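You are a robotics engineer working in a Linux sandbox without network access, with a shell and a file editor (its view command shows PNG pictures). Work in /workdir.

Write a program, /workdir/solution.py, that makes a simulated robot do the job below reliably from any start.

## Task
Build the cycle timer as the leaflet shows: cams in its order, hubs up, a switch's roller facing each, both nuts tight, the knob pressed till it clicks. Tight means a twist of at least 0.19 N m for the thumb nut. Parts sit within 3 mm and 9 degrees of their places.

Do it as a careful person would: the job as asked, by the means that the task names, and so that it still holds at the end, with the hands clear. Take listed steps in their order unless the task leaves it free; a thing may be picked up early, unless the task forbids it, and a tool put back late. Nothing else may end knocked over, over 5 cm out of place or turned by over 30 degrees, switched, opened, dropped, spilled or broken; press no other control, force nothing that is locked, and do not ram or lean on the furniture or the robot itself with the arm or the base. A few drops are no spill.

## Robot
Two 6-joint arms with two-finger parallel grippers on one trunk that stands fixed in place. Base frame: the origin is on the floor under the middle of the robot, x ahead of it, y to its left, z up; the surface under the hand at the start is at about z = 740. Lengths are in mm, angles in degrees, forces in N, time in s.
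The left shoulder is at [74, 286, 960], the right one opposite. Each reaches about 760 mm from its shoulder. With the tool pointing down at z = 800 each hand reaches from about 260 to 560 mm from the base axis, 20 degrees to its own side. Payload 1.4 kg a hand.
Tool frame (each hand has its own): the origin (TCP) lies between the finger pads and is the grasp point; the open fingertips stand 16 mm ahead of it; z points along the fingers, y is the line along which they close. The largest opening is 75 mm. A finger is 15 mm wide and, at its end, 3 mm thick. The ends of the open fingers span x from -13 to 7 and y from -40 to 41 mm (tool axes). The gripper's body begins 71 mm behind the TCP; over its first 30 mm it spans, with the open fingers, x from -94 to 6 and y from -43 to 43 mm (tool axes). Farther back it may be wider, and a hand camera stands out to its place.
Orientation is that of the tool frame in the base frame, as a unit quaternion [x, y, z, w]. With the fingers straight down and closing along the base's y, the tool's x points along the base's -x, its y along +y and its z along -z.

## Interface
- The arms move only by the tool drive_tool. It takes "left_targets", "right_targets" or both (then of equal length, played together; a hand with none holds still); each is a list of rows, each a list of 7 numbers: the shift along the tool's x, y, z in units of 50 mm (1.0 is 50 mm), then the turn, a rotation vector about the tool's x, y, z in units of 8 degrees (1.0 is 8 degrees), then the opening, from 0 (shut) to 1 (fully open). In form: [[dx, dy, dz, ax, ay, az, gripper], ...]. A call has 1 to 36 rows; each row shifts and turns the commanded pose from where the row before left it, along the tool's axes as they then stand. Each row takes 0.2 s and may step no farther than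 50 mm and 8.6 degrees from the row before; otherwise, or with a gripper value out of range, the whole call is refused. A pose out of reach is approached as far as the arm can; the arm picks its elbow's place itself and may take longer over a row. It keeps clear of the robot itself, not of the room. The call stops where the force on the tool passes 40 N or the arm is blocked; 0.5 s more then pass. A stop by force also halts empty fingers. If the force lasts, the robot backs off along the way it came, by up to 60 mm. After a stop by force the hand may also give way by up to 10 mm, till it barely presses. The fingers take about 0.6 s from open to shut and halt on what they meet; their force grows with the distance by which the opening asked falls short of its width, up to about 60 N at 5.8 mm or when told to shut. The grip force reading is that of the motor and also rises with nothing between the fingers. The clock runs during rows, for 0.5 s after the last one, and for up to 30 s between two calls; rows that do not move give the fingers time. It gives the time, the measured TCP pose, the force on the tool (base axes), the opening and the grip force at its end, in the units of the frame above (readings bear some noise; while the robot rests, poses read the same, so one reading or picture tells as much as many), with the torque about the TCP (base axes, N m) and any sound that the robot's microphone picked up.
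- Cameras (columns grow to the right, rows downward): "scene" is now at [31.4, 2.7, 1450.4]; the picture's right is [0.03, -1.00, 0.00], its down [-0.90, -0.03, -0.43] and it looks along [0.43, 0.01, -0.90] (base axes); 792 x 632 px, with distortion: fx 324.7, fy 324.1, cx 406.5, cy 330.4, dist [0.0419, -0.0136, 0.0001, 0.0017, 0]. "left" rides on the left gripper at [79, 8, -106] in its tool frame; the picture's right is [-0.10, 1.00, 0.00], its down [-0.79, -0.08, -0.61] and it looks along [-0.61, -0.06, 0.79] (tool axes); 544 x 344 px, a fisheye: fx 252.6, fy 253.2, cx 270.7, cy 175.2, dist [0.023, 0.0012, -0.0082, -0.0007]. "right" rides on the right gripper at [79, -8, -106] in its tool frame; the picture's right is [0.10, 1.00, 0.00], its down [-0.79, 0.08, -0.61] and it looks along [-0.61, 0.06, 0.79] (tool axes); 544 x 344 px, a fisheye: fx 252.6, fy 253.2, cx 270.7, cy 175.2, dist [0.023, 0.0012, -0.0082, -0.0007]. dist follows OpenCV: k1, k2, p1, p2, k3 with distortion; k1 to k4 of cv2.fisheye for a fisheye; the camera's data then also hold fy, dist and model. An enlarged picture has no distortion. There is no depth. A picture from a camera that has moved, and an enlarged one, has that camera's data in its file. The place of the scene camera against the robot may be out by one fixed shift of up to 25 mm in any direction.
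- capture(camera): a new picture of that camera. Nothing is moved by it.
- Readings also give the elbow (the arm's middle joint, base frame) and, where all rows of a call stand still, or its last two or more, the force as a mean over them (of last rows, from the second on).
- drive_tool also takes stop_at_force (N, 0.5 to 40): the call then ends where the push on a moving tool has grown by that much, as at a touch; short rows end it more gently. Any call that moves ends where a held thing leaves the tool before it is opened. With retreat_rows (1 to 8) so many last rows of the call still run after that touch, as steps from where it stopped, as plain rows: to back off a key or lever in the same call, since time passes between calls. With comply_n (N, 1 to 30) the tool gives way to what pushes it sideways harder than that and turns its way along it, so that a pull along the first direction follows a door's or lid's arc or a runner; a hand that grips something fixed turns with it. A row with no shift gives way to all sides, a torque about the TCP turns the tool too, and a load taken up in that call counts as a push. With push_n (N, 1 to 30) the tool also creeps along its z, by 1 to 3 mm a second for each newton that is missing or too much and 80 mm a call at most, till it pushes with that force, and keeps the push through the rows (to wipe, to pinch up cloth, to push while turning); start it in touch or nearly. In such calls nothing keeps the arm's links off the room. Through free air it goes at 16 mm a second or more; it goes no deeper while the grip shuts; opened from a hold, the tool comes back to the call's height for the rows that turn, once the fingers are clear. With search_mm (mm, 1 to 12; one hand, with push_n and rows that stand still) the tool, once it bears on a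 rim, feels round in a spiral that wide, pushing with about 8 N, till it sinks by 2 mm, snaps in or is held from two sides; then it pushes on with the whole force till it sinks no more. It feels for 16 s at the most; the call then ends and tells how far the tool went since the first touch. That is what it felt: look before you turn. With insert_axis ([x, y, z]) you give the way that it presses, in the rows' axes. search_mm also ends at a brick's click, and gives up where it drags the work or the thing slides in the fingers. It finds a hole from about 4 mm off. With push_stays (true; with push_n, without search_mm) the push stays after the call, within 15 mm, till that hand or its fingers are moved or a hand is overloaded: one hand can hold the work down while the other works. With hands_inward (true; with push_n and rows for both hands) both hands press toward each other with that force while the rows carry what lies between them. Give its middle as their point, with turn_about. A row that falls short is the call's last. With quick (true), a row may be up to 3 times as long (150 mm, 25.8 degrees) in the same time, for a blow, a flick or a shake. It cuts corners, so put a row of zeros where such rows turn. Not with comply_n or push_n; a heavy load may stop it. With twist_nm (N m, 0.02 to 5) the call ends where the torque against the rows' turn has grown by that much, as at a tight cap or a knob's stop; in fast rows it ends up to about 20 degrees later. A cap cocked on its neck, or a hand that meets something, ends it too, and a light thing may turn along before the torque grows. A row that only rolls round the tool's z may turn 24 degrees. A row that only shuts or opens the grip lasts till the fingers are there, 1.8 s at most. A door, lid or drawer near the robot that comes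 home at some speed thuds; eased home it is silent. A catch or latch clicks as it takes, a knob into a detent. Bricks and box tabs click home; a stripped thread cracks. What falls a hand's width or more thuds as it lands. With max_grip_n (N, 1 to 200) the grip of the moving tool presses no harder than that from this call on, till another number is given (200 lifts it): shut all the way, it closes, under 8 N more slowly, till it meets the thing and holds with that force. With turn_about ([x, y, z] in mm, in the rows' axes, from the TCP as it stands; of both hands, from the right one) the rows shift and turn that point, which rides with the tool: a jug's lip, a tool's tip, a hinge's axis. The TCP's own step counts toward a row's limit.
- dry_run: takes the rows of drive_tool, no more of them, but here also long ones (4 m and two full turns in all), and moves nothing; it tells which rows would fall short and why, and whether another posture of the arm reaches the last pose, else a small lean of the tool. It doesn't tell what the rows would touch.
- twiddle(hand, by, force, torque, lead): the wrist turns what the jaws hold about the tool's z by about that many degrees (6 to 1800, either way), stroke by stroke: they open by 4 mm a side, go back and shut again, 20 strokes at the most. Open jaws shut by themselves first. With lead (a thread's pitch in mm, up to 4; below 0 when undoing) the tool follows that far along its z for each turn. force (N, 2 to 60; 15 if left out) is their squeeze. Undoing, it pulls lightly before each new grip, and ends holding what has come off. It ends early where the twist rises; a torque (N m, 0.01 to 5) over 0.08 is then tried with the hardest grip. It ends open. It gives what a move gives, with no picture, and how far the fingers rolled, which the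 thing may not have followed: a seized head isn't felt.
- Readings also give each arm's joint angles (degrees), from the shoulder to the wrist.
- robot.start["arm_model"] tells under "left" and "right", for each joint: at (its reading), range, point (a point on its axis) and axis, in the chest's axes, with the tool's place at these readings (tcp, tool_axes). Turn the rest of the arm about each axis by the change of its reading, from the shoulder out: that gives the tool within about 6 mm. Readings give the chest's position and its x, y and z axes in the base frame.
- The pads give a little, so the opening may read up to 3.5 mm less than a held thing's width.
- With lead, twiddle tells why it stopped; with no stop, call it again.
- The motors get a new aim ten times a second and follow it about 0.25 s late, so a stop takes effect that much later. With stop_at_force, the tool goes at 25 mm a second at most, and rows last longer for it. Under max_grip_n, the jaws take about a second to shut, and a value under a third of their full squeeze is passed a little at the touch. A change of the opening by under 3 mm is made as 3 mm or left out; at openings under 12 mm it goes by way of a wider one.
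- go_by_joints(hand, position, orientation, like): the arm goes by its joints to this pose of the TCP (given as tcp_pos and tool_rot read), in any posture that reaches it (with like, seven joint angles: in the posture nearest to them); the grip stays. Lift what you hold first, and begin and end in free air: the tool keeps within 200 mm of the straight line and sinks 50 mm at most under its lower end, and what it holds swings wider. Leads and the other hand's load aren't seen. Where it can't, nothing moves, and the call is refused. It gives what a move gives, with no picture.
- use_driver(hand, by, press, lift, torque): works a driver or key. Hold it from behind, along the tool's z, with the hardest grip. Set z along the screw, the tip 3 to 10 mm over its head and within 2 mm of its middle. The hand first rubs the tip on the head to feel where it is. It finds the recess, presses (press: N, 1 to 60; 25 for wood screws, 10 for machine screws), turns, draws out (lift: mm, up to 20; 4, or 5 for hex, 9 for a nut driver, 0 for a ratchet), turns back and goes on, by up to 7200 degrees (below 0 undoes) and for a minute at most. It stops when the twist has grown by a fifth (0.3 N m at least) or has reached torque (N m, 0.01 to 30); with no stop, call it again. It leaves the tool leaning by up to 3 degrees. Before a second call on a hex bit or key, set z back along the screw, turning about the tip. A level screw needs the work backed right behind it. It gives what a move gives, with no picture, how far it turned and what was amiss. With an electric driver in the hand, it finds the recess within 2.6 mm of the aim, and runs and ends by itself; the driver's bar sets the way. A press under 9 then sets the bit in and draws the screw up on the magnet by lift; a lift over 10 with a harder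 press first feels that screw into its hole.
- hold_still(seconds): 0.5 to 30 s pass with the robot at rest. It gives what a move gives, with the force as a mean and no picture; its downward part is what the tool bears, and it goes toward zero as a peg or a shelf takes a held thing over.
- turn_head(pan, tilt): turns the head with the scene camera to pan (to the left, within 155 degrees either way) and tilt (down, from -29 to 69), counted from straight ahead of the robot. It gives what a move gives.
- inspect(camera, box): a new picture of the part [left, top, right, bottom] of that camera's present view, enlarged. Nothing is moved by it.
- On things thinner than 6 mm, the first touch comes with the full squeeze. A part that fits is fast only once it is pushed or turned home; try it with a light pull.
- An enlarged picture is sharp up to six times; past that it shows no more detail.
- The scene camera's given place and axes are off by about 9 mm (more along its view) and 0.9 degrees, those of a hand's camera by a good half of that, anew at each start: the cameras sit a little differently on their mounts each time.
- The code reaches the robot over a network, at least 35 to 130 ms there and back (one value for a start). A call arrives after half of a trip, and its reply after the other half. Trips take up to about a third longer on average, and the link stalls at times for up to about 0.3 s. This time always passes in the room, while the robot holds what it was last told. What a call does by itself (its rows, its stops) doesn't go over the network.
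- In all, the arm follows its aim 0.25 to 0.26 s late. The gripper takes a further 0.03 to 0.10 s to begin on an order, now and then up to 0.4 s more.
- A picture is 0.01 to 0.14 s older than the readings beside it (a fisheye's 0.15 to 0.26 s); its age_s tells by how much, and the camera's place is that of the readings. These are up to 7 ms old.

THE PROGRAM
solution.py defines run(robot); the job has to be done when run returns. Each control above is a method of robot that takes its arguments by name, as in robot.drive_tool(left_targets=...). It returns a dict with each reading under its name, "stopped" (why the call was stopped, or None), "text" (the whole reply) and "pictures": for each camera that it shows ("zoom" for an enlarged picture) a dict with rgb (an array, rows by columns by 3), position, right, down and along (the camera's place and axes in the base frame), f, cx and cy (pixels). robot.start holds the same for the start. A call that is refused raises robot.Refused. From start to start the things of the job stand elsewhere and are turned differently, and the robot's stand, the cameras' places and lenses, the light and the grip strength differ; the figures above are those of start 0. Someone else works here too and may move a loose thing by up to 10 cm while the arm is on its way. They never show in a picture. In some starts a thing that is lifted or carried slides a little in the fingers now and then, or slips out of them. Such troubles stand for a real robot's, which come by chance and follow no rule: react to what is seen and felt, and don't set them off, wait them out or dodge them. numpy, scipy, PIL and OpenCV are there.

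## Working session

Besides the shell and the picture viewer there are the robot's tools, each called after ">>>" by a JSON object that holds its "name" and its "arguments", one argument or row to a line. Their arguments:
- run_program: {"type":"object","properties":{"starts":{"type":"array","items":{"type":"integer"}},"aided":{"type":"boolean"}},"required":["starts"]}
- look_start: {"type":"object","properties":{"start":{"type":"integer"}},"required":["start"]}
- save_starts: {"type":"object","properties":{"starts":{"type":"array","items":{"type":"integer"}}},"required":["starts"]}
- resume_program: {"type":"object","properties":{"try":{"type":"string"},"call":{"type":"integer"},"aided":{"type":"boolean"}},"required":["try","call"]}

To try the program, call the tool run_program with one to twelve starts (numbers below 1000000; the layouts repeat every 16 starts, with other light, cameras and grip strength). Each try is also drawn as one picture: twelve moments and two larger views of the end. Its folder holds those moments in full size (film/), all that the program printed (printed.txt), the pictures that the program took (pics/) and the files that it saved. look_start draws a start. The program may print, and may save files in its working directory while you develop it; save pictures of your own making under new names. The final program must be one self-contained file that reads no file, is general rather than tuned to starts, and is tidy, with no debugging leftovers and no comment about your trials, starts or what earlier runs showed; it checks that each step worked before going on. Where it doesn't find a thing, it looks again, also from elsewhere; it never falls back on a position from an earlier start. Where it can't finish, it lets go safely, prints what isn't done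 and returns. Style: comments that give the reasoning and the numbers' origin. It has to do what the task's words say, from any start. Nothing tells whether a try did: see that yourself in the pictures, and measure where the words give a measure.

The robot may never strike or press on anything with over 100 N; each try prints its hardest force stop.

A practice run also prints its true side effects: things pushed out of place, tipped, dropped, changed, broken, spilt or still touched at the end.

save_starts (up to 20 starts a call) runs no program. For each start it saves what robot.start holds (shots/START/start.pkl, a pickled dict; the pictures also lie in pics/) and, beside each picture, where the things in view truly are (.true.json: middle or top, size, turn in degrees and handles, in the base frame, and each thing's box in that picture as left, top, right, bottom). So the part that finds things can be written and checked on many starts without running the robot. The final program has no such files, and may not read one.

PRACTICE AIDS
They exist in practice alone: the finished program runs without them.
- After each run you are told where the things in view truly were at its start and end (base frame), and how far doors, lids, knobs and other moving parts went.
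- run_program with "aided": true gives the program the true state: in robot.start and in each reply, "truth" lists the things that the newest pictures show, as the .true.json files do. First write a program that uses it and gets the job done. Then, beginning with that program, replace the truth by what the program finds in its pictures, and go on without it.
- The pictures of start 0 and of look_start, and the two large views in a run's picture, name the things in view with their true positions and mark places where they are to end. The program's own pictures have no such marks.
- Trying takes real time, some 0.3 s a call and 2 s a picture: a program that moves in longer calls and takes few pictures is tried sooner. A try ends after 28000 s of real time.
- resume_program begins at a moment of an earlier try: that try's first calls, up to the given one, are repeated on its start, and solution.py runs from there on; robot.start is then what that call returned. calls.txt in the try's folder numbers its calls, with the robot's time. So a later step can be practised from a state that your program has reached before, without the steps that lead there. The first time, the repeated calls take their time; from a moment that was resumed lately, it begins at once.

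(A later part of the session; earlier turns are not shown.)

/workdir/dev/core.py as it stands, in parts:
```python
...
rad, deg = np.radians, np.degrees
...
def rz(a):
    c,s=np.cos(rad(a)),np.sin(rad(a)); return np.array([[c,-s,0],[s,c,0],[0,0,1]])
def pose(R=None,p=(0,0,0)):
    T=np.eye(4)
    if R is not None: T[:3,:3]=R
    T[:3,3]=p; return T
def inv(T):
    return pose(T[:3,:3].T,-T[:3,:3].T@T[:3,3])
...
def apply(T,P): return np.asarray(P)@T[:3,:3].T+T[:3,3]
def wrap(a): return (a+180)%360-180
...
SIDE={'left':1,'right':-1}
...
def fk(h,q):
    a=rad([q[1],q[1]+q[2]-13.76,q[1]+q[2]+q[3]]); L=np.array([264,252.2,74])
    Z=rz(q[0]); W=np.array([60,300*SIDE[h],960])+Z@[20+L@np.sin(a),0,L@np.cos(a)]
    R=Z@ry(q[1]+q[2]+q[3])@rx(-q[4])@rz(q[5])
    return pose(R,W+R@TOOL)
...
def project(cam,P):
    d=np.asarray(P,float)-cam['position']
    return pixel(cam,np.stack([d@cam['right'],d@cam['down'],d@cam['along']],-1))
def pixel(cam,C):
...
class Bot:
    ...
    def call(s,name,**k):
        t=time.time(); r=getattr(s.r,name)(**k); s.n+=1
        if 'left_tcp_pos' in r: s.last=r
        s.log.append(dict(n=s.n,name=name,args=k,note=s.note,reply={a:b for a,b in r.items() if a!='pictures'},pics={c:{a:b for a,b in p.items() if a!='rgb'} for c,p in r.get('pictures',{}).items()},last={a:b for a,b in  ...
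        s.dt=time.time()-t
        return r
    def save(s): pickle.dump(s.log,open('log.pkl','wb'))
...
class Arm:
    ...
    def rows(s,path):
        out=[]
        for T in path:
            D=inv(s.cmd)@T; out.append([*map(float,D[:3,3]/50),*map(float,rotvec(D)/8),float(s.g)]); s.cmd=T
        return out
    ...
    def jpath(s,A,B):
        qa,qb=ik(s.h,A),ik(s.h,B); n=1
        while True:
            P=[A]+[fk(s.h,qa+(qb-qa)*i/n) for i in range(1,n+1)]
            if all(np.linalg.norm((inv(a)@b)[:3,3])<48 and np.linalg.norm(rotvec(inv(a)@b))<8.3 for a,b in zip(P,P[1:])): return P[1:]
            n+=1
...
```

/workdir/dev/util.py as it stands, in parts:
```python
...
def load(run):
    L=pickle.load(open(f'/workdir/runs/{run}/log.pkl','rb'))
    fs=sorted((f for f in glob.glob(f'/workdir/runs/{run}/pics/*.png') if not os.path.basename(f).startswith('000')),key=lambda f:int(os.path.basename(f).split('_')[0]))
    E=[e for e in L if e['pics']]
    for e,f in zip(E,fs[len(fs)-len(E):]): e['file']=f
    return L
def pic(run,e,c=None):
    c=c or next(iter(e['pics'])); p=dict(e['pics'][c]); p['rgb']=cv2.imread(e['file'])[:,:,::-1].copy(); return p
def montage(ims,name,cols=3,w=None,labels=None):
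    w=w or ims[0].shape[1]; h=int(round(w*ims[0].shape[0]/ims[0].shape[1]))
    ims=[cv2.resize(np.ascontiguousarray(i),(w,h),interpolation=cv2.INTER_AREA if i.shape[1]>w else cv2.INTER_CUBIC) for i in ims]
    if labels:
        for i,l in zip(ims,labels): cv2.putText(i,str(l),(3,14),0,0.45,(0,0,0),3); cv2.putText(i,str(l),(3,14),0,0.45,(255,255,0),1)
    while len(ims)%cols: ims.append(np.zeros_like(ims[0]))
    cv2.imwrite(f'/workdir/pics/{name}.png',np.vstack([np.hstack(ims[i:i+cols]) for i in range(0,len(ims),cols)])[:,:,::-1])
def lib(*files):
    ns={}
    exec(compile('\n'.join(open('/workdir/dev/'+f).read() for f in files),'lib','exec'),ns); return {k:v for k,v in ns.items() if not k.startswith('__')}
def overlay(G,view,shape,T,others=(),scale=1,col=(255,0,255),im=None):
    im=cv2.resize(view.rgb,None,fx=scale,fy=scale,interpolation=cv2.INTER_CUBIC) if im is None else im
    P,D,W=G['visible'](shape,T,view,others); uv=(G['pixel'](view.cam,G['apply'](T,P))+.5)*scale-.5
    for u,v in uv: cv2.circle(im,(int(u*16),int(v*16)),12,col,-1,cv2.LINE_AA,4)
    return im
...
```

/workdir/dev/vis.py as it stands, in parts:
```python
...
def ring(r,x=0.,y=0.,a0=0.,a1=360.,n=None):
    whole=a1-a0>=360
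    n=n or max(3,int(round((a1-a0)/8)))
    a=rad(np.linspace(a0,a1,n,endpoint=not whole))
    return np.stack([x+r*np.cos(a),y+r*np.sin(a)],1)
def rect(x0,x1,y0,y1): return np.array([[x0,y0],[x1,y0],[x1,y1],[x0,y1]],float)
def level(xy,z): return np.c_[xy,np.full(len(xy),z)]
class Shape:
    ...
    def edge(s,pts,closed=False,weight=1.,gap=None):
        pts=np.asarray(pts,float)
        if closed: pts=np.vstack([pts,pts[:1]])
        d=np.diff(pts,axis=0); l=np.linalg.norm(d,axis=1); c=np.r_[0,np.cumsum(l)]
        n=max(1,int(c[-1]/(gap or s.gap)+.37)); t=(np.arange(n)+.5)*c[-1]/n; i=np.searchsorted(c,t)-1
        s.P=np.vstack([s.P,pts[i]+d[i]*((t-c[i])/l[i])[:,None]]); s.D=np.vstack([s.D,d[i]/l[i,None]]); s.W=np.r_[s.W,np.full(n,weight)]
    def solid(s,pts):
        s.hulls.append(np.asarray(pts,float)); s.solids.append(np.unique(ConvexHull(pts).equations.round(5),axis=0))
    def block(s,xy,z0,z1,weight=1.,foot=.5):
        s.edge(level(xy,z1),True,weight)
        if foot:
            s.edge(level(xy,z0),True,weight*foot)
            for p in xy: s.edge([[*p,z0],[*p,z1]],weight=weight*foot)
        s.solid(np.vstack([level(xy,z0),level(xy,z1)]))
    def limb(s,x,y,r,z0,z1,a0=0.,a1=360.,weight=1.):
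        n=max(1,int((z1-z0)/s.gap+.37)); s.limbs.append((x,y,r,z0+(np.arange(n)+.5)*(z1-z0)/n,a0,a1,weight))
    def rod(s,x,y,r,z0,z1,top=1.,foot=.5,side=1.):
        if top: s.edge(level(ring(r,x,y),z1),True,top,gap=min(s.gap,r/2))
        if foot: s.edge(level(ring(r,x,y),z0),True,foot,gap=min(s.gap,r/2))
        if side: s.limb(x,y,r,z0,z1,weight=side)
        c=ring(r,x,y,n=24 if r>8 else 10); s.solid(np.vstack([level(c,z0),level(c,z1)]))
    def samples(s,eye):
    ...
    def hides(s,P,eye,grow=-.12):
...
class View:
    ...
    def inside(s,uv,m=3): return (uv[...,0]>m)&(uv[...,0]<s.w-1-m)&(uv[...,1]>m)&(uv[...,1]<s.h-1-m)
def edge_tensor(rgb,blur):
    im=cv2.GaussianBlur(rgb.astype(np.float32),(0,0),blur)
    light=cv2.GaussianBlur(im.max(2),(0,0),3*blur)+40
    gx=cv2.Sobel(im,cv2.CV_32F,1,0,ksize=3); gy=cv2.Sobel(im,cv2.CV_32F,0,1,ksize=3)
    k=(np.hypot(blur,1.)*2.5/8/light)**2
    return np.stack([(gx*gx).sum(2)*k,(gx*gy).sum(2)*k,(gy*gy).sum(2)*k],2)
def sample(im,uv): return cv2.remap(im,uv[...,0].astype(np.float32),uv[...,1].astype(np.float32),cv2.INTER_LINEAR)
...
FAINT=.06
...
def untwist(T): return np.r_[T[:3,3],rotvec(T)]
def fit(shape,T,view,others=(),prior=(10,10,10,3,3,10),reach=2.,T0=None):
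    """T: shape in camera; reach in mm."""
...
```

View /workdir/pics/c1.png

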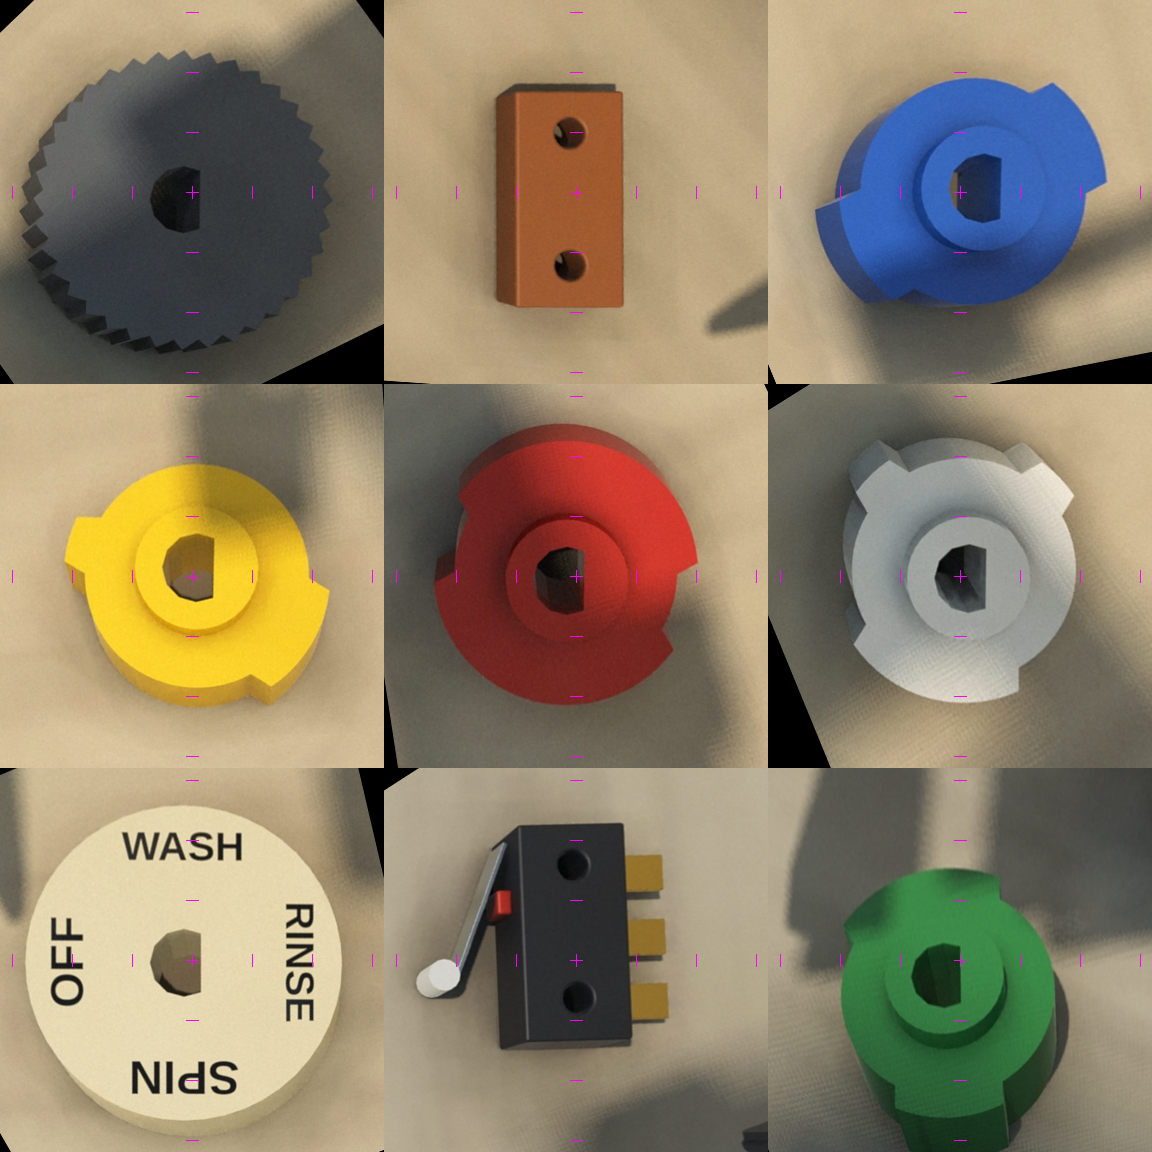

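```bash
cd /workdir/dev && cat >> shapes0.py <<'EOF'
LOBES={'blue':((0,60),(180,240)),'green':((60,150),(240,300)),'yellow':((150,180),(300,360)),'red':((0,150),(180,330)),'white':((30,60),(120,150),(210,300))}
PART=dict(r0=18.5,r1=22.,ramp0=4.,ramp1=6.,a0=0.,a1=0.,disc=8.,hub=10.,cam_h=11.,dr=5.6,dflat=2.9,
  w0=23.,w1=25.,wph=0.,wpk=9.,wh=8.,dial=26.,dial_h=8.,
  spx=9.,spy=18.,sph=8.,hole=2.5,hy=11.,
  swx=9.,swy=18.,swh=11.,shole=2.5,tx=18.,tw=3.,tz=6.,ty=11.,rx=-21.,ry=-6.,rr=2.7,rz=9.,rz0=2.,lx0=-9.5,ly0=15.,lx1=-19.,ly1=-4.,lz=8.5,
  plx=78.,ply=17.,plh=3.,phole=3.6,shaft_hole=6.,shx=-20.,php=68.,
  nut=12.3,nut_h=17.,nut_z=6.,nut_hole=3.,knob=13.,knob_h=22.,knob_top=11.5,knob_ch=1.5)
def d_hole(s,p,z):
    a=deg(np.arccos(p['dflat']/p['dr'])); D=level(ring(p['dr'],0,0,a,360-a,9),z)
    k=len(s.P); s.edge(D,gap=.8); s.edge(D[[-1,0]],gap=.5); s.key=(s.P[k:].copy(),s.D[k:].copy())
def cam_shape(colour,p=PART):
    s=Shape(); L=LOBES[colour]; out=[]; h=p['disc']
    for (a,b),(c,_) in zip(L,L[1:]+((L[0][0]+360,0),)):
        lobe=np.vstack([ring(p['r0'],a0=a+p['a0'],a1=a+1,n=1),ring(p['r1'],a0=a+p['ramp0'],a1=b-p['ramp1'],n=(b-a)//5),ring(p['r0'],a0=b+p['a1'],a1=b+1,n=1)])
        out+=[lobe,ring(p['r0'],a0=b,a1=c,n=(c-b)//5+1)[1:-1]]
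        s.solid(np.vstack([level(lobe,0),level(lobe,h)]))
        s.limb(0,0,p['r1'],0,h,a+5,b-5); s.limb(0,0,p['r0'],0,h,b,c)
        for q in lobe[[1,-2]]: s.edge([[*q,0],[*q,h]],weight=.7)
    out=np.vstack(out); s.edge(level(out,h),True); s.edge(level(out,0),True,.6); s.outline=out
    s.rod(0,0,p['r0'],0,h,0,0,0); s.rod(0,0,p['hub'],h,p['cam_h'],1,.5,0); d_hole(s,p,p['cam_h']); s.top=h
    return s
def ratchet_shape(p=PART):
    s=Shape(.9); out=np.vstack([np.vstack([ring(p['w0'],a0=a+p['wph'],a1=a+20,n=1),ring(p['w1'],a0=a+p['wph']+p['wpk'],a1=a+20,n=1)]) for a in range(0,360,10)])
    s.edge(level(out,p['wh']),True); s.edge(level(out,0),True,.6); s.rod(0,0,p['w0']+.6,0,p['wh'],0,0,0); d_hole(s,p,p['wh']); s.top=p['wh']; s.outline=out
    return s
def dial_shape(p=PART):
    s=Shape(); s.rod(0,0,p['dial'],0,p['dial_h']); d_hole(s,p,p['dial_h']); s.top=p['dial_h']
    return s
def spacer_shape(p=PART):
    s=Shape(); s.block(rect(-p['spx'],p['spx'],-p['spy'],p['spy']),0,p['sph'],foot=.6); s.top=p['sph']
    for k in (-1,1): s.edge(level(ring(p['hole'],0,k*p['hy']),p['sph']),True,gap=.8)
    return s
def switch_shape(p=PART):
    s=Shape(); s.block(rect(-p['swx'],p['swx'],-p['swy'],p['swy']),0,p['swh'],foot=.6); s.top=p['swh']
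    for k in (-1,1): s.edge(level(ring(p['shole'],0,k*p['hy']),p['swh']),True,gap=.8)
    for y in (-p['ty'],0,p['ty']):
        t=rect(p['swx'],p['tx'],y-p['tw'],y+p['tw']); s.edge(level(t,p['tz'])); s.solid(np.vstack([level(t,p['tz']),level(t,p['tz']-.8)]))
    s.rod(p['rx'],p['ry'],p['rr'],p['rz0'],p['rz'],1,.7,1)
    l=np.array([[p['lx0'],p['ly0']],[p['lx1'],p['ly1']]]); s.edge(level(l,p['lz']),weight=.3)
    s.solid(np.vstack([level(l+[d,0],z) for d in (-.4,.4) for z in (2.5,p['lz'])]))
    return s
def plate_shape(p=PART):
    s=Shape(2.); s.block(rect(-p['plx'],p['plx'],-p['ply'],p['ply']),0,p['plh'],foot=.6); s.top=p['plh']
    for x,r in ((-p['php'],p['phole']),(p['php'],p['phole']),(p['shx'],p['shaft_hole'])): s.edge(level(ring(r,x),p['plh']),True,gap=.8)
    return s
def nut_shape(p=PART):
    s=Shape(1.); s.rod(0,0,p['nut'],p['nut_z'],p['nut_h'],1,.7); s.edge(level(ring(p['nut_hole']),p['nut_h']),True,gap=.6); s.top=p['nut_h']
    return s
def knob_shape(p=PART):
    s=Shape(1.); s.rod(0,0,p['knob'],0,p['knob_h']-p['knob_ch'],1,.7); s.edge(level(ring(p['knob_top']),p['knob_h']),True,.7); s.top=p['knob_h']
    return s
MAKE={**{c+' cam':(lambda p,c=c:cam_shape(c,p)) for c in LOBES},'ratchet wheel':ratchet_shape,'cycle dial':dial_shape,'switch spacer':spacer_shape,'micro switch':switch_shape,'top plate':plate_shape,'thumb nut':nut_shape,'knob':knob_shape}
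EOF
cat >> vis.py <<'EOF'
def rectify(view,T,z,half,res):
    g=np.arange(-int(half*res),int(half*res)+1)/res; X,Y=np.meshgrid(g,g)
    uv=pixel(view.cam,apply(T,np.stack([X,Y,np.full_like(X,z)],-1)))
    shrink=view.f/np.linalg.norm(T[:3,3])/res
    im=cv2.GaussianBlur(view.rgb,(0,0),.4*shrink) if shrink>1.3 else view.rgb
    return sample(im,uv),view.inside(uv,3+2*shrink)
def edge_field(im,ok,blur=1.,spread=1.):
    J=edge_tensor(im,blur); t=J[...,0]+J[...,2]
    F=np.stack([J[...,0]-J[...,2],2*J[...,1]],2)/(t+(1.5*FAINT)**2)[...,None]*ok[...,None]
    return cv2.GaussianBlur(F.astype(np.float32),(0,0),spread)
def stencil(shape,eye,yaw,res,thin=1):
    R=rz(yaw); e=R.T@eye; P,D,W=[a[::thin] for a in shape.samples(e)]; k=~shape.hides(P,e); P,D,W=P[k]@R.T,D[k]@R.T,W[k]
    drop=lambda Q:(eye+(Q-eye)*((shape.top-eye[2])/(Q[:,2]-eye[2]))[:,None])[:,:2]
    a=drop(P); t=(drop(P+.1*D)-a)/.1; l=np.linalg.norm(t,axis=1); W=W*np.minimum(l,1); th=2*np.arctan2(t[:,0],-t[:,1])
    m=int(np.ceil(np.abs(a).max()*res)); ij=np.round(a*res).astype(int)+m; K=np.zeros((2*m+1,2*m+1,2),np.float32)
    np.add.at(K,(ij[:,1],ij[:,0]),np.stack([np.cos(th),np.sin(th)],1)*(W/W.sum())[:,None])
    return K
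def candidates(shape,T,view,radius,yaws,res=1.5,count=4,thin=1):
    """T: the shape's expected place in the camera."""
    eye=inv(T)[:3,3]; K=[stencil(shape,eye,y,res,thin) for y in yaws]; r=int(radius*res); m=max(len(k) for k in K)//2
    F=edge_field(*rectify(view,T,shape.top,(r+m+.5)/res,res)); found=[]
    for y,k in zip(yaws,K):
        c=m-len(k)//2; S=cv2.matchTemplate(F[c:len(F)-c,c:len(F)-c],k,cv2.TM_CCORR)
        _,best,_,(i,j)=cv2.minMaxLoc(S); found.append((best,(i-r)/res,(j-r)/res,y))
    out=[]
    for c in sorted(found,reverse=True):
        if len(out)<count and all(abs(wrap(c[3]-o[3]))>15 or np.hypot(c[1]-o[1],c[2]-o[2])>4 for o in out): out.append(c)
    return [(s,T@pose(rz(y),[x,yy,0])) for s,x,yy,y in out]
EOF
cat > t5.py <<'EOF'
from util import *
G=lib('core.py','vis.py','shapes0.py'); globals().update(G)
keep=pickle.load(open('parts.pkl','rb')); p=dict(PART); items={}; ims=[]
for r,e,T,t in keep:
    S=MAKE[t['name']](p); v=View(pic(r,e)); t0=time.time()
    if 'plate' in t['name']: T=T@pose(None,[0,0,12])
    C=candidates(S,T,v,22,range(-9,10,3),count=2); best=None
    for s,T1 in C:
        for k in (-12,0):
            T2=T1.copy(); T2[:3,3]*=1+k/180
            f=fit(S,T2,v,reach=2.5,prior=(10,10,15,3,3,5))
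            if best is None or f.score>best.score: best=f
    print(t['name'],'%.2f %.2f'%(C[0][0],best.score),untwist(inv(T)@best.T),'%.1f'%(time.time()-t0))
    if best.score>.4: items.setdefault(t['name'],[]).append([v,best.T,()])
pickle.dump(items,open('items.pkl','wb'))
montage([overlay(G,i[0][0],MAKE[k](p),i[0][1])[70:500,50:480] for k,i in items.items()],'c1',4,390)
EOF
python3 t5.py
```

```text
ratchet wheel 0.20 0.29 [-0.75 -0.81 -1.6  -0.04  0.31  0.92] 0.2
switch spacer 0.81 0.81 [-1.06 -1.32 -0.08 -0.33  0.53  0.02] 0.1
blue cam 0.73 0.69 [ 0.51 -0.4   2.38  0.62 -0.54 -0.09] 0.1
yellow cam 0.68 0.73 [ 0.85 -0.81  1.44  0.51  0.39 -0.45] 0.1
red cam 0.69 0.72 [-1.74  0.82  0.48 -0.34 -0.19  0.35] 0.2
white cam 0.70 0.67 [ 0.21  1.82  1.33 -0.39 -0.52  0.07] 0.2
cycle dial 0.83 0.85 [-1.12 -1.54  2.07 -0.4   0.69  2.55] 0.2
micro switch 0.62 0.66 [-0.89  4.06 -1.71 -1.36  1.4   1.67] 0.2
green cam 0.57 0.60 [-2.58 -1.86 -3.54 -0.35 -0.93  1.89] 0.2
micro switch 0.60 0.67 [-0.48  1.8  -3.22 -0.55  0.89  1.96] 0.2
micro switch 0.62 0.66 [-0.34  3.12 -1.98 -0.33  1.3   2.39] 0.2
micro switch 0.59 0.67 [ 8.64  1.63 -0.78  2.18 -0.3   2.26] 0.1
micro switch 0.60 0.71 [-1.38 -1.58 -0.62 -1.58 -0.69  1.91] 0.1
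top plate 0.52 0.54 [-2.96 -5.61 -1.22 -0.1  -2.98 -0.18] 0.1
ratchet wheel 0.19 0.21 [ 4.59 10.49  6.92  0.16 -0.23  9.03] 0.2
blue cam 0.71 0.76 [-9.95 -6.86  4.91  2.05  2.87 -3.48] 0.1
yellow cam 0.65 0.74 [-8.27 -5.54  5.11  1.8   2.38 -3.47] 0.1
white cam 0.67 0.71 [-7.61 -6.84  5.3   1.76  2.97 -3.08] 0.1
cycle dial 0.73 0.85 [  7.05 -12.56   5.75  -3.36   1.58  -2.64] 0.1
switch spacer 0.79 0.90 [ 1.68  0.63 -1.99  3.8   0.74 -4.73] 0.1
micro switch 0.63 0.71 [-0.8  -1.28 -0.43  0.64  2.35 -5.05] 0.2
micro switch 0.60 0.69 [ 1.14  2.11 -2.35  0.77  0.12 -6.02] 0.1
micro switch 0.59 0.65 [ 6.47 -4.19  0.18 -2.24 -1.48 -5.16] 0.1
micro switch 0.51 0.69 [-0.92 -4.39 -0.16 -0.17  1.64 -5.19] 0.1
micro switch 0.62 0.66 [ 0.44 -1.51 -3.16 -0.33 -0.15 -5.6 ] 0.1
top plate 0.64 0.66 [-2.46 -1.75  0.15  0.12  2.77 -5.37] 0.1Traceback (most recent call last):
  File "/workdir/dev/t5.py", line 15, in <module>
    pickle.dump(items,open('items.pkl','wb'))
    ~~~~~~~~~~~^^^^^^^^^^^^^^^^^^^^^^^^^^^^^^
_pickle.PicklingError: Can't pickle <class 'View'>: attribute lookup View on builtins failed
```

View /workdir/pics/c1.png

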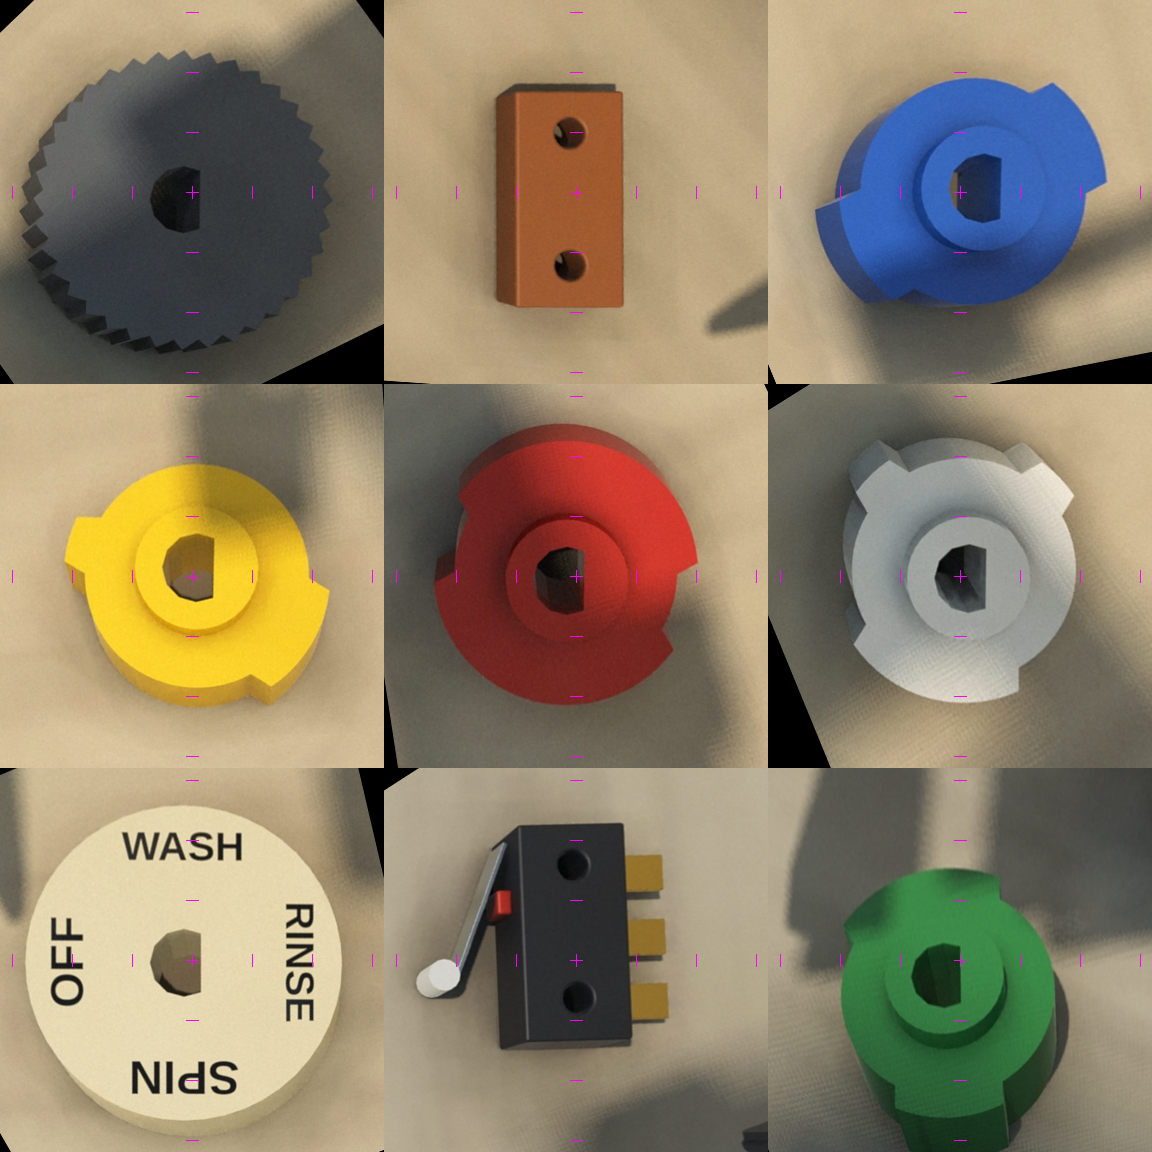

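```bash
cd /workdir/dev && python3 - <<'EOF'
from util import *
G=lib('core.py','vis.py','shapes0.py'); globals().update(G)
r,e,T,t=pickle.load(open('parts.pkl','rb'))[0]; v=View(pic(r,e))
T=T@pose(None,[-1.5,-1.2,0])
a=rad(np.arange(-60,130,.25)); rr=np.arange(20,28,.05); A,R=np.meshgrid(a,rr,indexing='ij')
im=sample(v.rgb,pixel(v.cam,apply(T,np.stack([R*np.cos(A),R*np.sin(A),8+0*R],-1)))).astype(float).sum(2)
prof=rr[np.argmax(cv2.GaussianBlur(np.gradient(im,axis=1),(0,0),1.),1)]
x=prof-np.polyval(np.polyfit(a,prof,3),a)
N=np.arange(28,50,.25); amp=[abs((x*np.exp(-1j*n*a)).sum()) for n in N]; n=N[np.argmax(amp)]; print('teeth',n)
n=round(n); ph=(deg(a)%(360/n)); print([ (round(b,1),round(np.median(prof[(ph>=b)&(ph<b+.5)]),2)) for b in np.arange(0,360/n,.5)])
EOF
```

```text
teeth 36.0
[(np.float64(0.0), np.float64(24.75)), (np.float64(0.5), np.float64(24.6)), (np.float64(1.0), np.float64(24.45)), (np.float64(1.5), np.float64(24.4)), (np.float64(2.0), np.float64(24.25)), (np.float64(2.5), np.float64(24.15)), (np.float64(3.0), np.float64(24.0)), (np.float64(3.5), np.float64(23.9)), (np.float64(4.0), np.float64(23.75)), (np.float64(4.5), np.float64(23.65)), (np.float64(5.0), np.float64(23.55)), (np.float64(5.5), np.float64(23.5)), (np.float64(6.0), np.float64(23.55)), (np.float64(6.5), np.float64(23.75)), (np.float64(7.0), np.float64(23.9)), (np.float64(7.5), np.float64(24.15)), (np.float64(8.0), np.float64(24.35)), (np.float64(8.5), np.float64(24.6)), (np.float64(9.0), np.float64(24.8)), (np.float64(9.5), np.float64(24.8))]
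```

```bash
cd /workdir && sed -i 's/w0=23.,w1=25.,wph=0.,wpk=9./w0=23.3,w1=25.,wph=6.,wpk=4./' dev/shapes0.py && cat > dev/e4.py <<'EOF'
def run(robot):
    b = Bot(robot); t0=time.time()
    try: go(b)
    finally:
        b.save(); print('real %.0f %.0f'%(t0%10000,time.time()%10000))
def go(b):
    A={h:Arm(b,h) for h in SIDE}; rows={}
    for h,a in A.items():
        rows[h]=a.rows(a.jpath(a.cmd,fk(h,[95*SIDE[h],-10,100,80,0,0])))
    n=max(map(len,rows.values()))+1
    b.call('drive_tool',**{h+'_targets':r+[[0,0,0,0,0,0,1]]*(n-len(r)) for h,r in rows.items()})
    b.note='wide'; cam=b.call('capture',camera='scene')['pictures']['scene']
    b.note='tile'
    for x0,x1 in ((130,490),(430,830)):
        for y0,y1 in ((-500,-70),(-130,300),(240,670)):
            uv=project(cam,[[x,y,745] for x in (x0,x1) for y in (y0,y1)])
            lo=np.maximum(uv.min(0),0); hi=np.minimum(uv.max(0),[792,632])
            b.call('inspect',camera='scene',box=[int(v) for v in (*lo,*hi)])
    # leaflet: behind the frame
    F=next(t for t in b.r.start['truth'] if t['name']=='timer frame')['centre']
    g=cv2.cvtColor(cam['rgb'],cv2.COLOR_RGB2GRAY).astype(np.float32)
    e=cv2.GaussianBlur(np.abs(cv2.Laplacian(cv2.GaussianBlur(g,(0,0),.8),-1)),(0,0),30); e[330:]=0; e[:,:230]=0; e[:,570:]=0
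    v,u=np.unravel_index(np.argmax(e),e.shape); w=cam['f']*.36
    b.note='leaflet'; b.call('inspect',camera='scene',box=[int(u-w),int(max(0,v-.8*w)),int(u+w),int(v+.8*w)])
EOF
cat dev/core.py dev/e4.py > solution.py
```

```text
(no output)
```

>>> {"name": "run_program", "arguments": {
  "starts": [16,17,18,19,20,21,22,23],
  "aided": true
}}

```text
start 16: the program ran to its end; ended at 5 s after 9 calls; force stops 0; side effects: none; picture: runs/007_start16/film.png
truly, at the start (base frame, mm): timer frame middle [448.0, 14.0, 799.0], turned 131.0 degrees; ratchet wheel middle [318.0, 16.0, 744.0], turned -158.0 degrees; switch spacer middle [571.0, -214.0, 744.0], turned 139.0 degrees; blue cam middle [278.0, 90.0, 745.0], turned -17.0 degrees; micro switch middle [483.0, -384.0, 745.0], turned 2.0 degrees; green cam middle [467.0, 185.0, 745.0], turned 134.0 degrees; micro switch middle [648.0, -400.0, 745.0], turned -89.0 degrees; yellow cam middle [196.0, 8.0, 745.0], turned -48.0 degrees; micro switch middle [483.0, -217.0, 745.0], turned -71.0 degrees; red cam middle [363.0, 112.0, 745.0], turned 26.0 degrees; micro switch middle [451.0, -298.0, 745.0], turned 66.0 degrees; white cam middle [366.0, 253.0, 745.0], turned 134.0 degrees; micro switch middle [614.0, -288.0, 745.0], turned 174.0 degrees; top plate middle [635.0, -162.0, 753.0], turned -63.0 degrees; cycle dial middle [195.0, 238.0, 744.0], turned -60.0 degrees; thumb nut middle [579.0, -22.0, 748.0], turned 22.0 degrees
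truly, at the end (base frame, mm): timer frame middle [448.0, 14.0, 799.0], turned 131.0 degrees; ratchet wheel middle [318.0, 16.0, 744.0], turned -158.0 degrees; switch spacer middle [571.0, -214.0, 744.0], turned 139.0 degrees; blue cam middle [278.0, 90.0, 745.0], turned -17.0 degrees; micro switch middle [483.0, -384.0, 745.0], turned 2.0 degrees; green cam middle [467.0, 185.0, 745.0], turned 134.0 degrees; micro switch middle [648.0, -400.0, 745.0], turned -89.0 degrees; yellow cam middle [196.0, 8.0, 745.0], turned -48.0 degrees; micro switch middle [483.0, -217.0, 745.0], turned -71.0 degrees; red cam middle [363.0, 112.0, 745.0], turned 26.0 degrees; micro switch middle [451.0, -298.0, 745.0], turned 66.0 degrees; white cam middle [366.0, 253.0, 745.0], turned 134.0 degrees; micro switch middle [614.0, -288.0, 745.0], turned 174.0 degrees; top plate middle [635.0, -162.0, 753.0], turned -63.0 degrees; cycle dial middle [195.0, 238.0, 744.0], turned -60.0 degrees; thumb nut middle [579.0, -22.0, 748.0], turned 22.0 degrees
real 8113 8126

start 17: the program ran to its end; ended at 5 s after 9 calls; force stops 0; side effects: none; picture: runs/007_start17/film.png
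truly, at the start (base frame, mm): timer frame middle [456.0, 196.0, 799.0], turned -179.0 degrees; ratchet wheel middle [299.0, 306.0, 744.0], turned -43.0 degrees; switch spacer middle [302.0, 186.0, 744.0], turned -39.0 degrees; blue cam middle [530.0, 443.0, 745.0], turned -15.0 degrees; micro switch middle [465.0, -183.0, 745.0], turned -3.0 degrees; green cam middle [507.0, 31.0, 745.0], turned -60.0 degrees; micro switch middle [315.0, -242.0, 745.0], turned -28.0 degrees; yellow cam middle [429.0, 405.0, 745.0], turned -96.0 degrees; micro switch middle [322.0, -143.0, 745.0], turned 10.0 degrees; red cam middle [384.0, 308.0, 745.0], turned 65.0 degrees; micro switch middle [381.0, -77.0, 745.0], turned 134.0 degrees; white cam middle [539.0, 322.0, 745.0], turned 51.0 degrees; micro switch middle [401.0, 25.0, 745.0], turned -44.0 degrees; top plate middle [588.0, -55.0, 753.0], turned -82.0 degrees; cycle dial middle [363.0, 473.0, 744.0], turned -91.0 degrees; thumb nut middle [606.0, 77.0, 748.0], turned -70.0 degrees
truly, at the end (base frame, mm): timer frame middle [456.0, 196.0, 799.0], turned -179.0 degrees; ratchet wheel middle [299.0, 306.0, 744.0], turned -43.0 degrees; switch spacer middle [302.0, 186.0, 744.0], turned -39.0 degrees; blue cam middle [530.0, 443.0, 745.0], turned -15.0 degrees; micro switch middle [465.0, -183.0, 745.0], turned -3.0 degrees; green cam middle [507.0, 31.0, 745.0], turned -60.0 degrees; micro switch middle [315.0, -242.0, 745.0], turned -28.0 degrees; yellow cam middle [429.0, 405.0, 745.0], turned -96.0 degrees; micro switch middle [322.0, -143.0, 745.0], turned 10.0 degrees; red cam middle [384.0, 308.0, 745.0], turned 65.0 degrees; micro switch middle [381.0, -77.0, 745.0], turned 134.0 degrees; white cam middle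 [539.0, 322.0, 745.0], turned 51.0 degrees; micro switch middle [401.0, 25.0, 745.0], turned -44.0 degrees; top plate middle [588.0, -55.0, 753.0], turned -82.0 degrees; cycle dial middle [363.0, 473.0, 744.0], turned -91.0 degrees; thumb nut middle [606.0, 77.0, 748.0], turned -70.0 degrees
real 8113 8127

start 18: the program ran to its end; ended at 5 s after 9 calls; force stops 0; side effects: none; picture: runs/007_start18/film.png
truly, at the start (base frame, mm): timer frame middle [514.0, 145.0, 799.0], turned 96.0 degrees; ratchet wheel middle [332.0, 66.0, 744.0], turned 143.0 degrees; switch spacer middle [387.0, 215.0, 744.0], turned -54.0 degrees; blue cam middle [641.0, 323.0, 745.0], turned -126.0 degrees; micro switch middle [465.0, -19.0, 745.0], turned 66.0 degrees; green cam middle [619.0, 75.0, 745.0], turned 31.0 degrees; micro switch middle [285.0, -12.0, 745.0], turned -116.0 degrees; yellow cam middle [611.0, 447.0, 745.0], turned -142.0 degrees; micro switch middle [362.0, -151.0, 745.0], turned -82.0 degrees; red cam middle [685.0, 154.0, 745.0], turned -71.0 degrees; micro switch middle [390.0, -282.0, 745.0], turned -17.0 degrees; white cam middle [585.0, 281.0, 745.0], turned -118.0 degrees; micro switch middle [492.0, -232.0, 745.0], turned 100.0 degrees; top plate middle [561.0, -101.0, 753.0], turned -117.0 degrees; cycle dial middle [763.0, 210.0, 744.0], turned 24.0 degrees; thumb nut middle [408.0, 25.0, 748.0], turned 77.0 degrees
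truly, at the end (base frame, mm): timer frame middle [514.0, 145.0, 799.0], turned 96.0 degrees; ratchet wheel middle [332.0, 66.0, 744.0], turned 143.0 degrees; switch spacer middle [387.0, 215.0, 744.0], turned -54.0 degrees; blue cam middle [641.0, 323.0, 745.0], turned -126.0 degrees; micro switch middle [465.0, -19.0, 745.0], turned 66.0 degrees; green cam middle [619.0, 75.0, 745.0], turned 31.0 degrees; micro switch middle [285.0, -12.0, 745.0], turned -116.0 degrees; yellow cam middle [611.0, 447.0, 745.0], turned -142.0 degrees; micro switch middle [362.0, -151.0, 745.0], turned -82.0 degrees; red cam middle [685.0, 154.0, 745.0], turned -71.0 degrees; micro switch middle [390.0, -282.0, 745.0], turned -17.0 degrees; white cam middle [585.0, 281.0, 745.0], turned -118.0 degrees; micro switch middle [492.0, -232.0, 745.0], turned 100.0 degrees; top plate middle [561.0, -101.0, 753.0], turned -117.0 degrees; cycle dial middle [763.0, 210.0, 744.0], turned 24.0 degrees; thumb nut middle [408.0, 25.0, 748.0], turned 77.0 degrees
real 8093 8104

start 19: the program ran to its end; ended at 5 s after 9 calls; force stops 0; side effects: none; picture: runs/007_start19/film.png
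truly, at the start (base frame, mm): timer frame middle [429.0, 178.0, 799.0], turned -68.0 degrees; ratchet wheel middle [277.0, 286.0, 744.0], turned -37.0 degrees; switch spacer middle [278.0, 184.0, 744.0], turned -61.0 degrees; blue cam middle [551.0, 257.0, 745.0], turned -129.0 degrees; micro switch middle [563.0, -141.0, 745.0], turned 6.0 degrees; green cam middle [549.0, 399.0, 745.0], turned 6.0 degrees; micro switch middle [503.0, -60.0, 745.0], turned -82.0 degrees; yellow cam middle [317.0, 370.0, 745.0], turned -89.0 degrees; micro switch middle [537.0, 177.0, 745.0], turned 54.0 degrees; red cam middle [404.0, 323.0, 745.0], turned 35.0 degrees; micro switch middle [312.0, -141.0, 745.0], turned 178.0 degrees; white cam middle [523.0, 478.0, 745.0], turned 77.0 degrees; micro switch middle [432.0, -118.0, 745.0], turned -43.0 degrees; top plate middle [587.0, 32.0, 753.0], turned -108.0 degrees; cycle dial middle [345.0, 559.0, 744.0], turned -99.0 degrees; thumb nut middle [330.0, -46.0, 748.0], turned -175.0 degrees
truly, at the end (base frame, mm): timer frame middle [429.0, 178.0, 799.0], turned -68.0 degrees; ratchet wheel middle [277.0, 286.0, 744.0], turned -37.0 degrees; switch spacer middle [278.0, 184.0, 744.0], turned -61.0 degrees; blue cam middle [551.0, 257.0, 745.0], turned -129.0 degrees; micro switch middle [563.0, -141.0, 745.0], turned 6.0 degrees; green cam middle [549.0, 399.0, 745.0], turned 6.0 degrees; micro switch middle [503.0, -60.0, 745.0], turned -82.0 degrees; yellow cam middle [317.0, 370.0, 745.0], turned -89.0 degrees; micro switch middle [537.0, 177.0, 745.0], turned 54.0 degrees; red cam middle [404.0, 323.0, 745.0], turned 35.0 degrees; micro switch middle [312.0, -141.0, 745.0], turned 178.0 degrees; white cam middle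 [523.0, 478.0, 745.0], turned 77.0 degrees; micro switch middle [432.0, -118.0, 745.0], turned -43.0 degrees; top plate middle [587.0, 32.0, 753.0], turned -108.0 degrees; cycle dial middle [345.0, 559.0, 744.0], turned -99.0 degrees; thumb nut middle [330.0, -46.0, 748.0], turned -175.0 degrees
real 8094 8108

start 20: the program ran to its end; ended at 5 s after 9 calls; force stops 0; side effects: none; picture: runs/007_start20/film.png
truly, at the start (base frame, mm): timer frame middle [540.0, 174.0, 799.0], turned -93.0 degrees; ratchet wheel middle [439.0, 210.0, 744.0], turned 21.0 degrees; switch spacer middle [335.0, 11.0, 744.0], turned -47.0 degrees; blue cam middle [562.0, 310.0, 745.0], turned -77.0 degrees; micro switch middle [408.0, -73.0, 745.0], turned -114.0 degrees; green cam middle [649.0, 306.0, 745.0], turned -20.0 degrees; micro switch middle [378.0, 90.0, 745.0], turned 27.0 degrees; yellow cam middle [658.0, 377.0, 745.0], turned -83.0 degrees; micro switch middle [538.0, -214.0, 745.0], turned -46.0 degrees; red cam middle [478.0, 349.0, 745.0], turned -40.0 degrees; micro switch middle [337.0, -70.0, 745.0], turned 35.0 degrees; white cam middle [642.0, 135.0, 745.0], turned 96.0 degrees; micro switch middle [478.0, -116.0, 745.0], turned 133.0 degrees; top plate middle [629.0, -40.0, 753.0], turned -89.0 degrees; cycle dial middle [370.0, 515.0, 744.0], turned -106.0 degrees; thumb nut middle [445.0, 117.0, 748.0], turned -180.0 degrees
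truly, at the end (base frame, mm): timer frame middle [540.0, 174.0, 799.0], turned -93.0 degrees; ratchet wheel middle [439.0, 210.0, 744.0], turned 21.0 degrees; switch spacer middle [335.0, 11.0, 744.0], turned -47.0 degrees; blue cam middle [562.0, 310.0, 745.0], turned -77.0 degrees; micro switch middle [408.0, -73.0, 745.0], turned -114.0 degrees; green cam middle [649.0, 306.0, 745.0], turned -20.0 degrees; micro switch middle [378.0, 90.0, 745.0], turned 27.0 degrees; yellow cam middle [658.0, 377.0, 745.0], turned -83.0 degrees; micro switch middle [538.0, -214.0, 745.0], turned -46.0 degrees; red cam middle [478.0, 349.0, 745.0], turned -40.0 degrees; micro switch middle [337.0, -70.0, 745.0], turned 35.0 degrees; white cam middle [642.0, 135.0, 745.0], turned 96.0 degrees; micro switch middle [478.0, -116.0, 745.0], turned 133.0 degrees; top plate middle [629.0, -40.0, 753.0], turned -89.0 degrees; cycle dial middle [370.0, 515.0, 744.0], turned -106.0 degrees; thumb nut middle [445.0, 117.0, 748.0], turned -180.0 degrees
real 8093 8106

start 21: the program ran to its end; ended at 5 s after 9 calls; force stops 0; side effects: none; picture: runs/007_start21/film.png
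truly, at the start (base frame, mm): timer frame middle [467.0, 150.0, 799.0], turned -93.0 degrees; ratchet wheel middle [317.0, 209.0, 744.0], turned -92.0 degrees; switch spacer middle [395.0, -40.0, 744.0], turned -167.0 degrees; blue cam middle [332.0, 297.0, 745.0], turned -86.0 degrees; micro switch middle [366.0, 47.0, 745.0], turned 149.0 degrees; green cam middle [597.0, 302.0, 745.0], turned -93.0 degrees; micro switch middle [501.0, -235.0, 745.0], turned 121.0 degrees; yellow cam middle [434.0, 444.0, 745.0], turned -51.0 degrees; micro switch middle [389.0, -191.0, 745.0], turned -173.0 degrees; red cam middle [613.0, 112.0, 745.0], turned -62.0 degrees; micro switch middle [260.0, -127.0, 745.0], turned -72.0 degrees; white cam middle [652.0, 385.0, 745.0], turned -83.0 degrees; micro switch middle [310.0, -55.0, 745.0], turned -70.0 degrees; top plate middle [523.0, -59.0, 753.0], turned -107.0 degrees; cycle dial middle [449.0, 529.0, 744.0], turned -85.0 degrees; thumb nut middle [608.0, 203.0, 748.0], turned 152.0 degrees
truly, at the end (base frame, mm): timer frame middle [467.0, 150.0, 799.0], turned -93.0 degrees; ratchet wheel middle [317.0, 209.0, 744.0], turned -92.0 degrees; switch spacer middle [395.0, -40.0, 744.0], turned -167.0 degrees; blue cam middle [332.0, 297.0, 745.0], turned -86.0 degrees; micro switch middle [366.0, 47.0, 745.0], turned 149.0 degrees; green cam middle [597.0, 302.0, 745.0], turned -93.0 degrees; micro switch middle [501.0, -235.0, 745.0], turned 121.0 degrees; yellow cam middle [434.0, 444.0, 745.0], turned -51.0 degrees; micro switch middle [389.0, -191.0, 745.0], turned -173.0 degrees; red cam middle [613.0, 112.0, 745.0], turned -62.0 degrees; micro switch middle [260.0, -127.0, 745.0], turned -72.0 degrees; white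 cam middle [652.0, 385.0, 745.0], turned -83.0 degrees; micro switch middle [310.0, -55.0, 745.0], turned -70.0 degrees; top plate middle [523.0, -59.0, 753.0], turned -107.0 degrees; cycle dial middle [449.0, 529.0, 744.0], turned -85.0 degrees; thumb nut middle [608.0, 203.0, 748.0], turned 152.0 degrees
real 8114 8126

start 22: the program ran to its end; ended at 5 s after 9 calls; force stops 0; side effects: none; picture: runs/007_start22/film.png
truly, at the start (base frame, mm): timer frame middle [377.0, 137.0, 799.0], turned -85.0 degrees; ratchet wheel middle [430.0, 297.0, 744.0], turned 82.0 degrees; switch spacer middle [575.0, -140.0, 744.0], turned -37.0 degrees; blue cam middle [387.0, 424.0, 745.0], turned -51.0 degrees; micro switch middle [403.0, -12.0, 745.0], turned -61.0 degrees; green cam middle [280.0, 158.0, 745.0], turned 47.0 degrees; micro switch middle [312.0, -131.0, 745.0], turned 58.0 degrees; yellow cam middle [281.0, 249.0, 745.0], turned -86.0 degrees; micro switch middle [322.0, -42.0, 745.0], turned -160.0 degrees; red cam middle [536.0, 157.0, 745.0], turned 137.0 degrees; micro switch middle [236.0, -105.0, 745.0], turned -74.0 degrees; white cam middle [472.0, 386.0, 745.0], turned -68.0 degrees; micro switch middle [365.0, -266.0, 745.0], turned 45.0 degrees; top plate middle [479.0, -39.0, 753.0], turned -81.0 degrees; cycle dial middle [357.0, 516.0, 744.0], turned -128.0 degrees; thumb nut middle [472.0, 135.0, 748.0], turned -97.0 degrees
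truly, at the end (base frame, mm): timer frame middle [377.0, 137.0, 799.0], turned -85.0 degrees; ratchet wheel middle [430.0, 297.0, 744.0], turned 82.0 degrees; switch spacer middle [575.0, -140.0, 744.0], turned -37.0 degrees; blue cam middle [387.0, 424.0, 745.0], turned -51.0 degrees; micro switch middle [403.0, -12.0, 745.0], turned -61.0 degrees; green cam middle [280.0, 158.0, 745.0], turned 47.0 degrees; micro switch middle [312.0, -131.0, 745.0], turned 58.0 degrees; yellow cam middle [281.0, 249.0, 745.0], turned -86.0 degrees; micro switch middle [322.0, -42.0, 745.0], turned -160.0 degrees; red cam middle [536.0, 157.0, 745.0], turned 137.0 degrees; micro switch middle [236.0, -105.0, 745.0], turned -74.0 degrees; white cam middle [472.0, 386.0, 745.0], turned -68.0 degrees; micro switch middle [365.0, -266.0, 745.0], turned 45.0 degrees; top plate middle [479.0, -39.0, 753.0], turned -81.0 degrees; cycle dial middle [357.0, 516.0, 744.0], turned -128.0 degrees; thumb nut middle [472.0, 135.0, 748.0], turned -97.0 degrees
real 8113 8127

start 23: the program ran to its end; ended at 4 s after 9 calls; force stops 0; side effects: none; picture: runs/007_start23/film.png
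truly, at the start (base frame, mm): timer frame middle [416.0, 198.0, 799.0], turned -83.0 degrees; ratchet wheel middle [297.0, 318.0, 744.0], turned -87.0 degrees; switch spacer middle [544.0, -171.0, 744.0], turned 9.0 degrees; blue cam middle [413.0, 450.0, 745.0], turned -83.0 degrees; micro switch middle [628.0, -102.0, 745.0], turned 149.0 degrees; green cam middle [520.0, 170.0, 745.0], turned 67.0 degrees; micro switch middle [225.0, -164.0, 745.0], turned 96.0 degrees; yellow cam middle [567.0, 386.0, 745.0], turned -98.0 degrees; micro switch middle [363.0, -215.0, 745.0], turned -91.0 degrees; red cam middle [516.0, 267.0, 745.0], turned -58.0 degrees; micro switch middle [265.0, 89.0, 745.0], turned -67.0 degrees; white cam middle [437.0, 38.0, 745.0], turned -55.0 degrees; micro switch middle [428.0, -67.0, 745.0], turned 101.0 degrees; top plate middle [498.0, -74.0, 753.0], turned -89.0 degrees; cycle dial middle [498.0, 413.0, 744.0], turned -102.0 degrees; thumb nut middle [356.0, 66.0, 748.0], turned -32.0 degrees
truly, at the end (base frame, mm): timer frame middle [416.0, 198.0, 799.0], turned -83.0 degrees; ratchet wheel middle [297.0, 318.0, 744.0], turned -87.0 degrees; switch spacer middle [544.0, -171.0, 744.0], turned 9.0 degrees; blue cam middle [413.0, 450.0, 745.0], turned -83.0 degrees; micro switch middle [628.0, -102.0, 745.0], turned 149.0 degrees; green cam middle [520.0, 170.0, 745.0], turned 67.0 degrees; micro switch middle [225.0, -164.0, 745.0], turned 96.0 degrees; yellow cam middle [567.0, 386.0, 745.0], turned -98.0 degrees; micro switch middle [363.0, -215.0, 745.0], turned -91.0 degrees; red cam middle [516.0, 267.0, 745.0], turned -58.0 degrees; micro switch middle [265.0, 89.0, 745.0], turned -67.0 degrees; white cam middle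 [437.0, 38.0, 745.0], turned -55.0 degrees; micro switch middle [428.0, -67.0, 745.0], turned 101.0 degrees; top plate middle [498.0, -74.0, 753.0], turned -89.0 degrees; cycle dial middle [498.0, 413.0, 744.0], turned -102.0 degrees; thumb nut middle [356.0, 66.0, 748.0], turned -32.0 degrees
real 8092 8104
```

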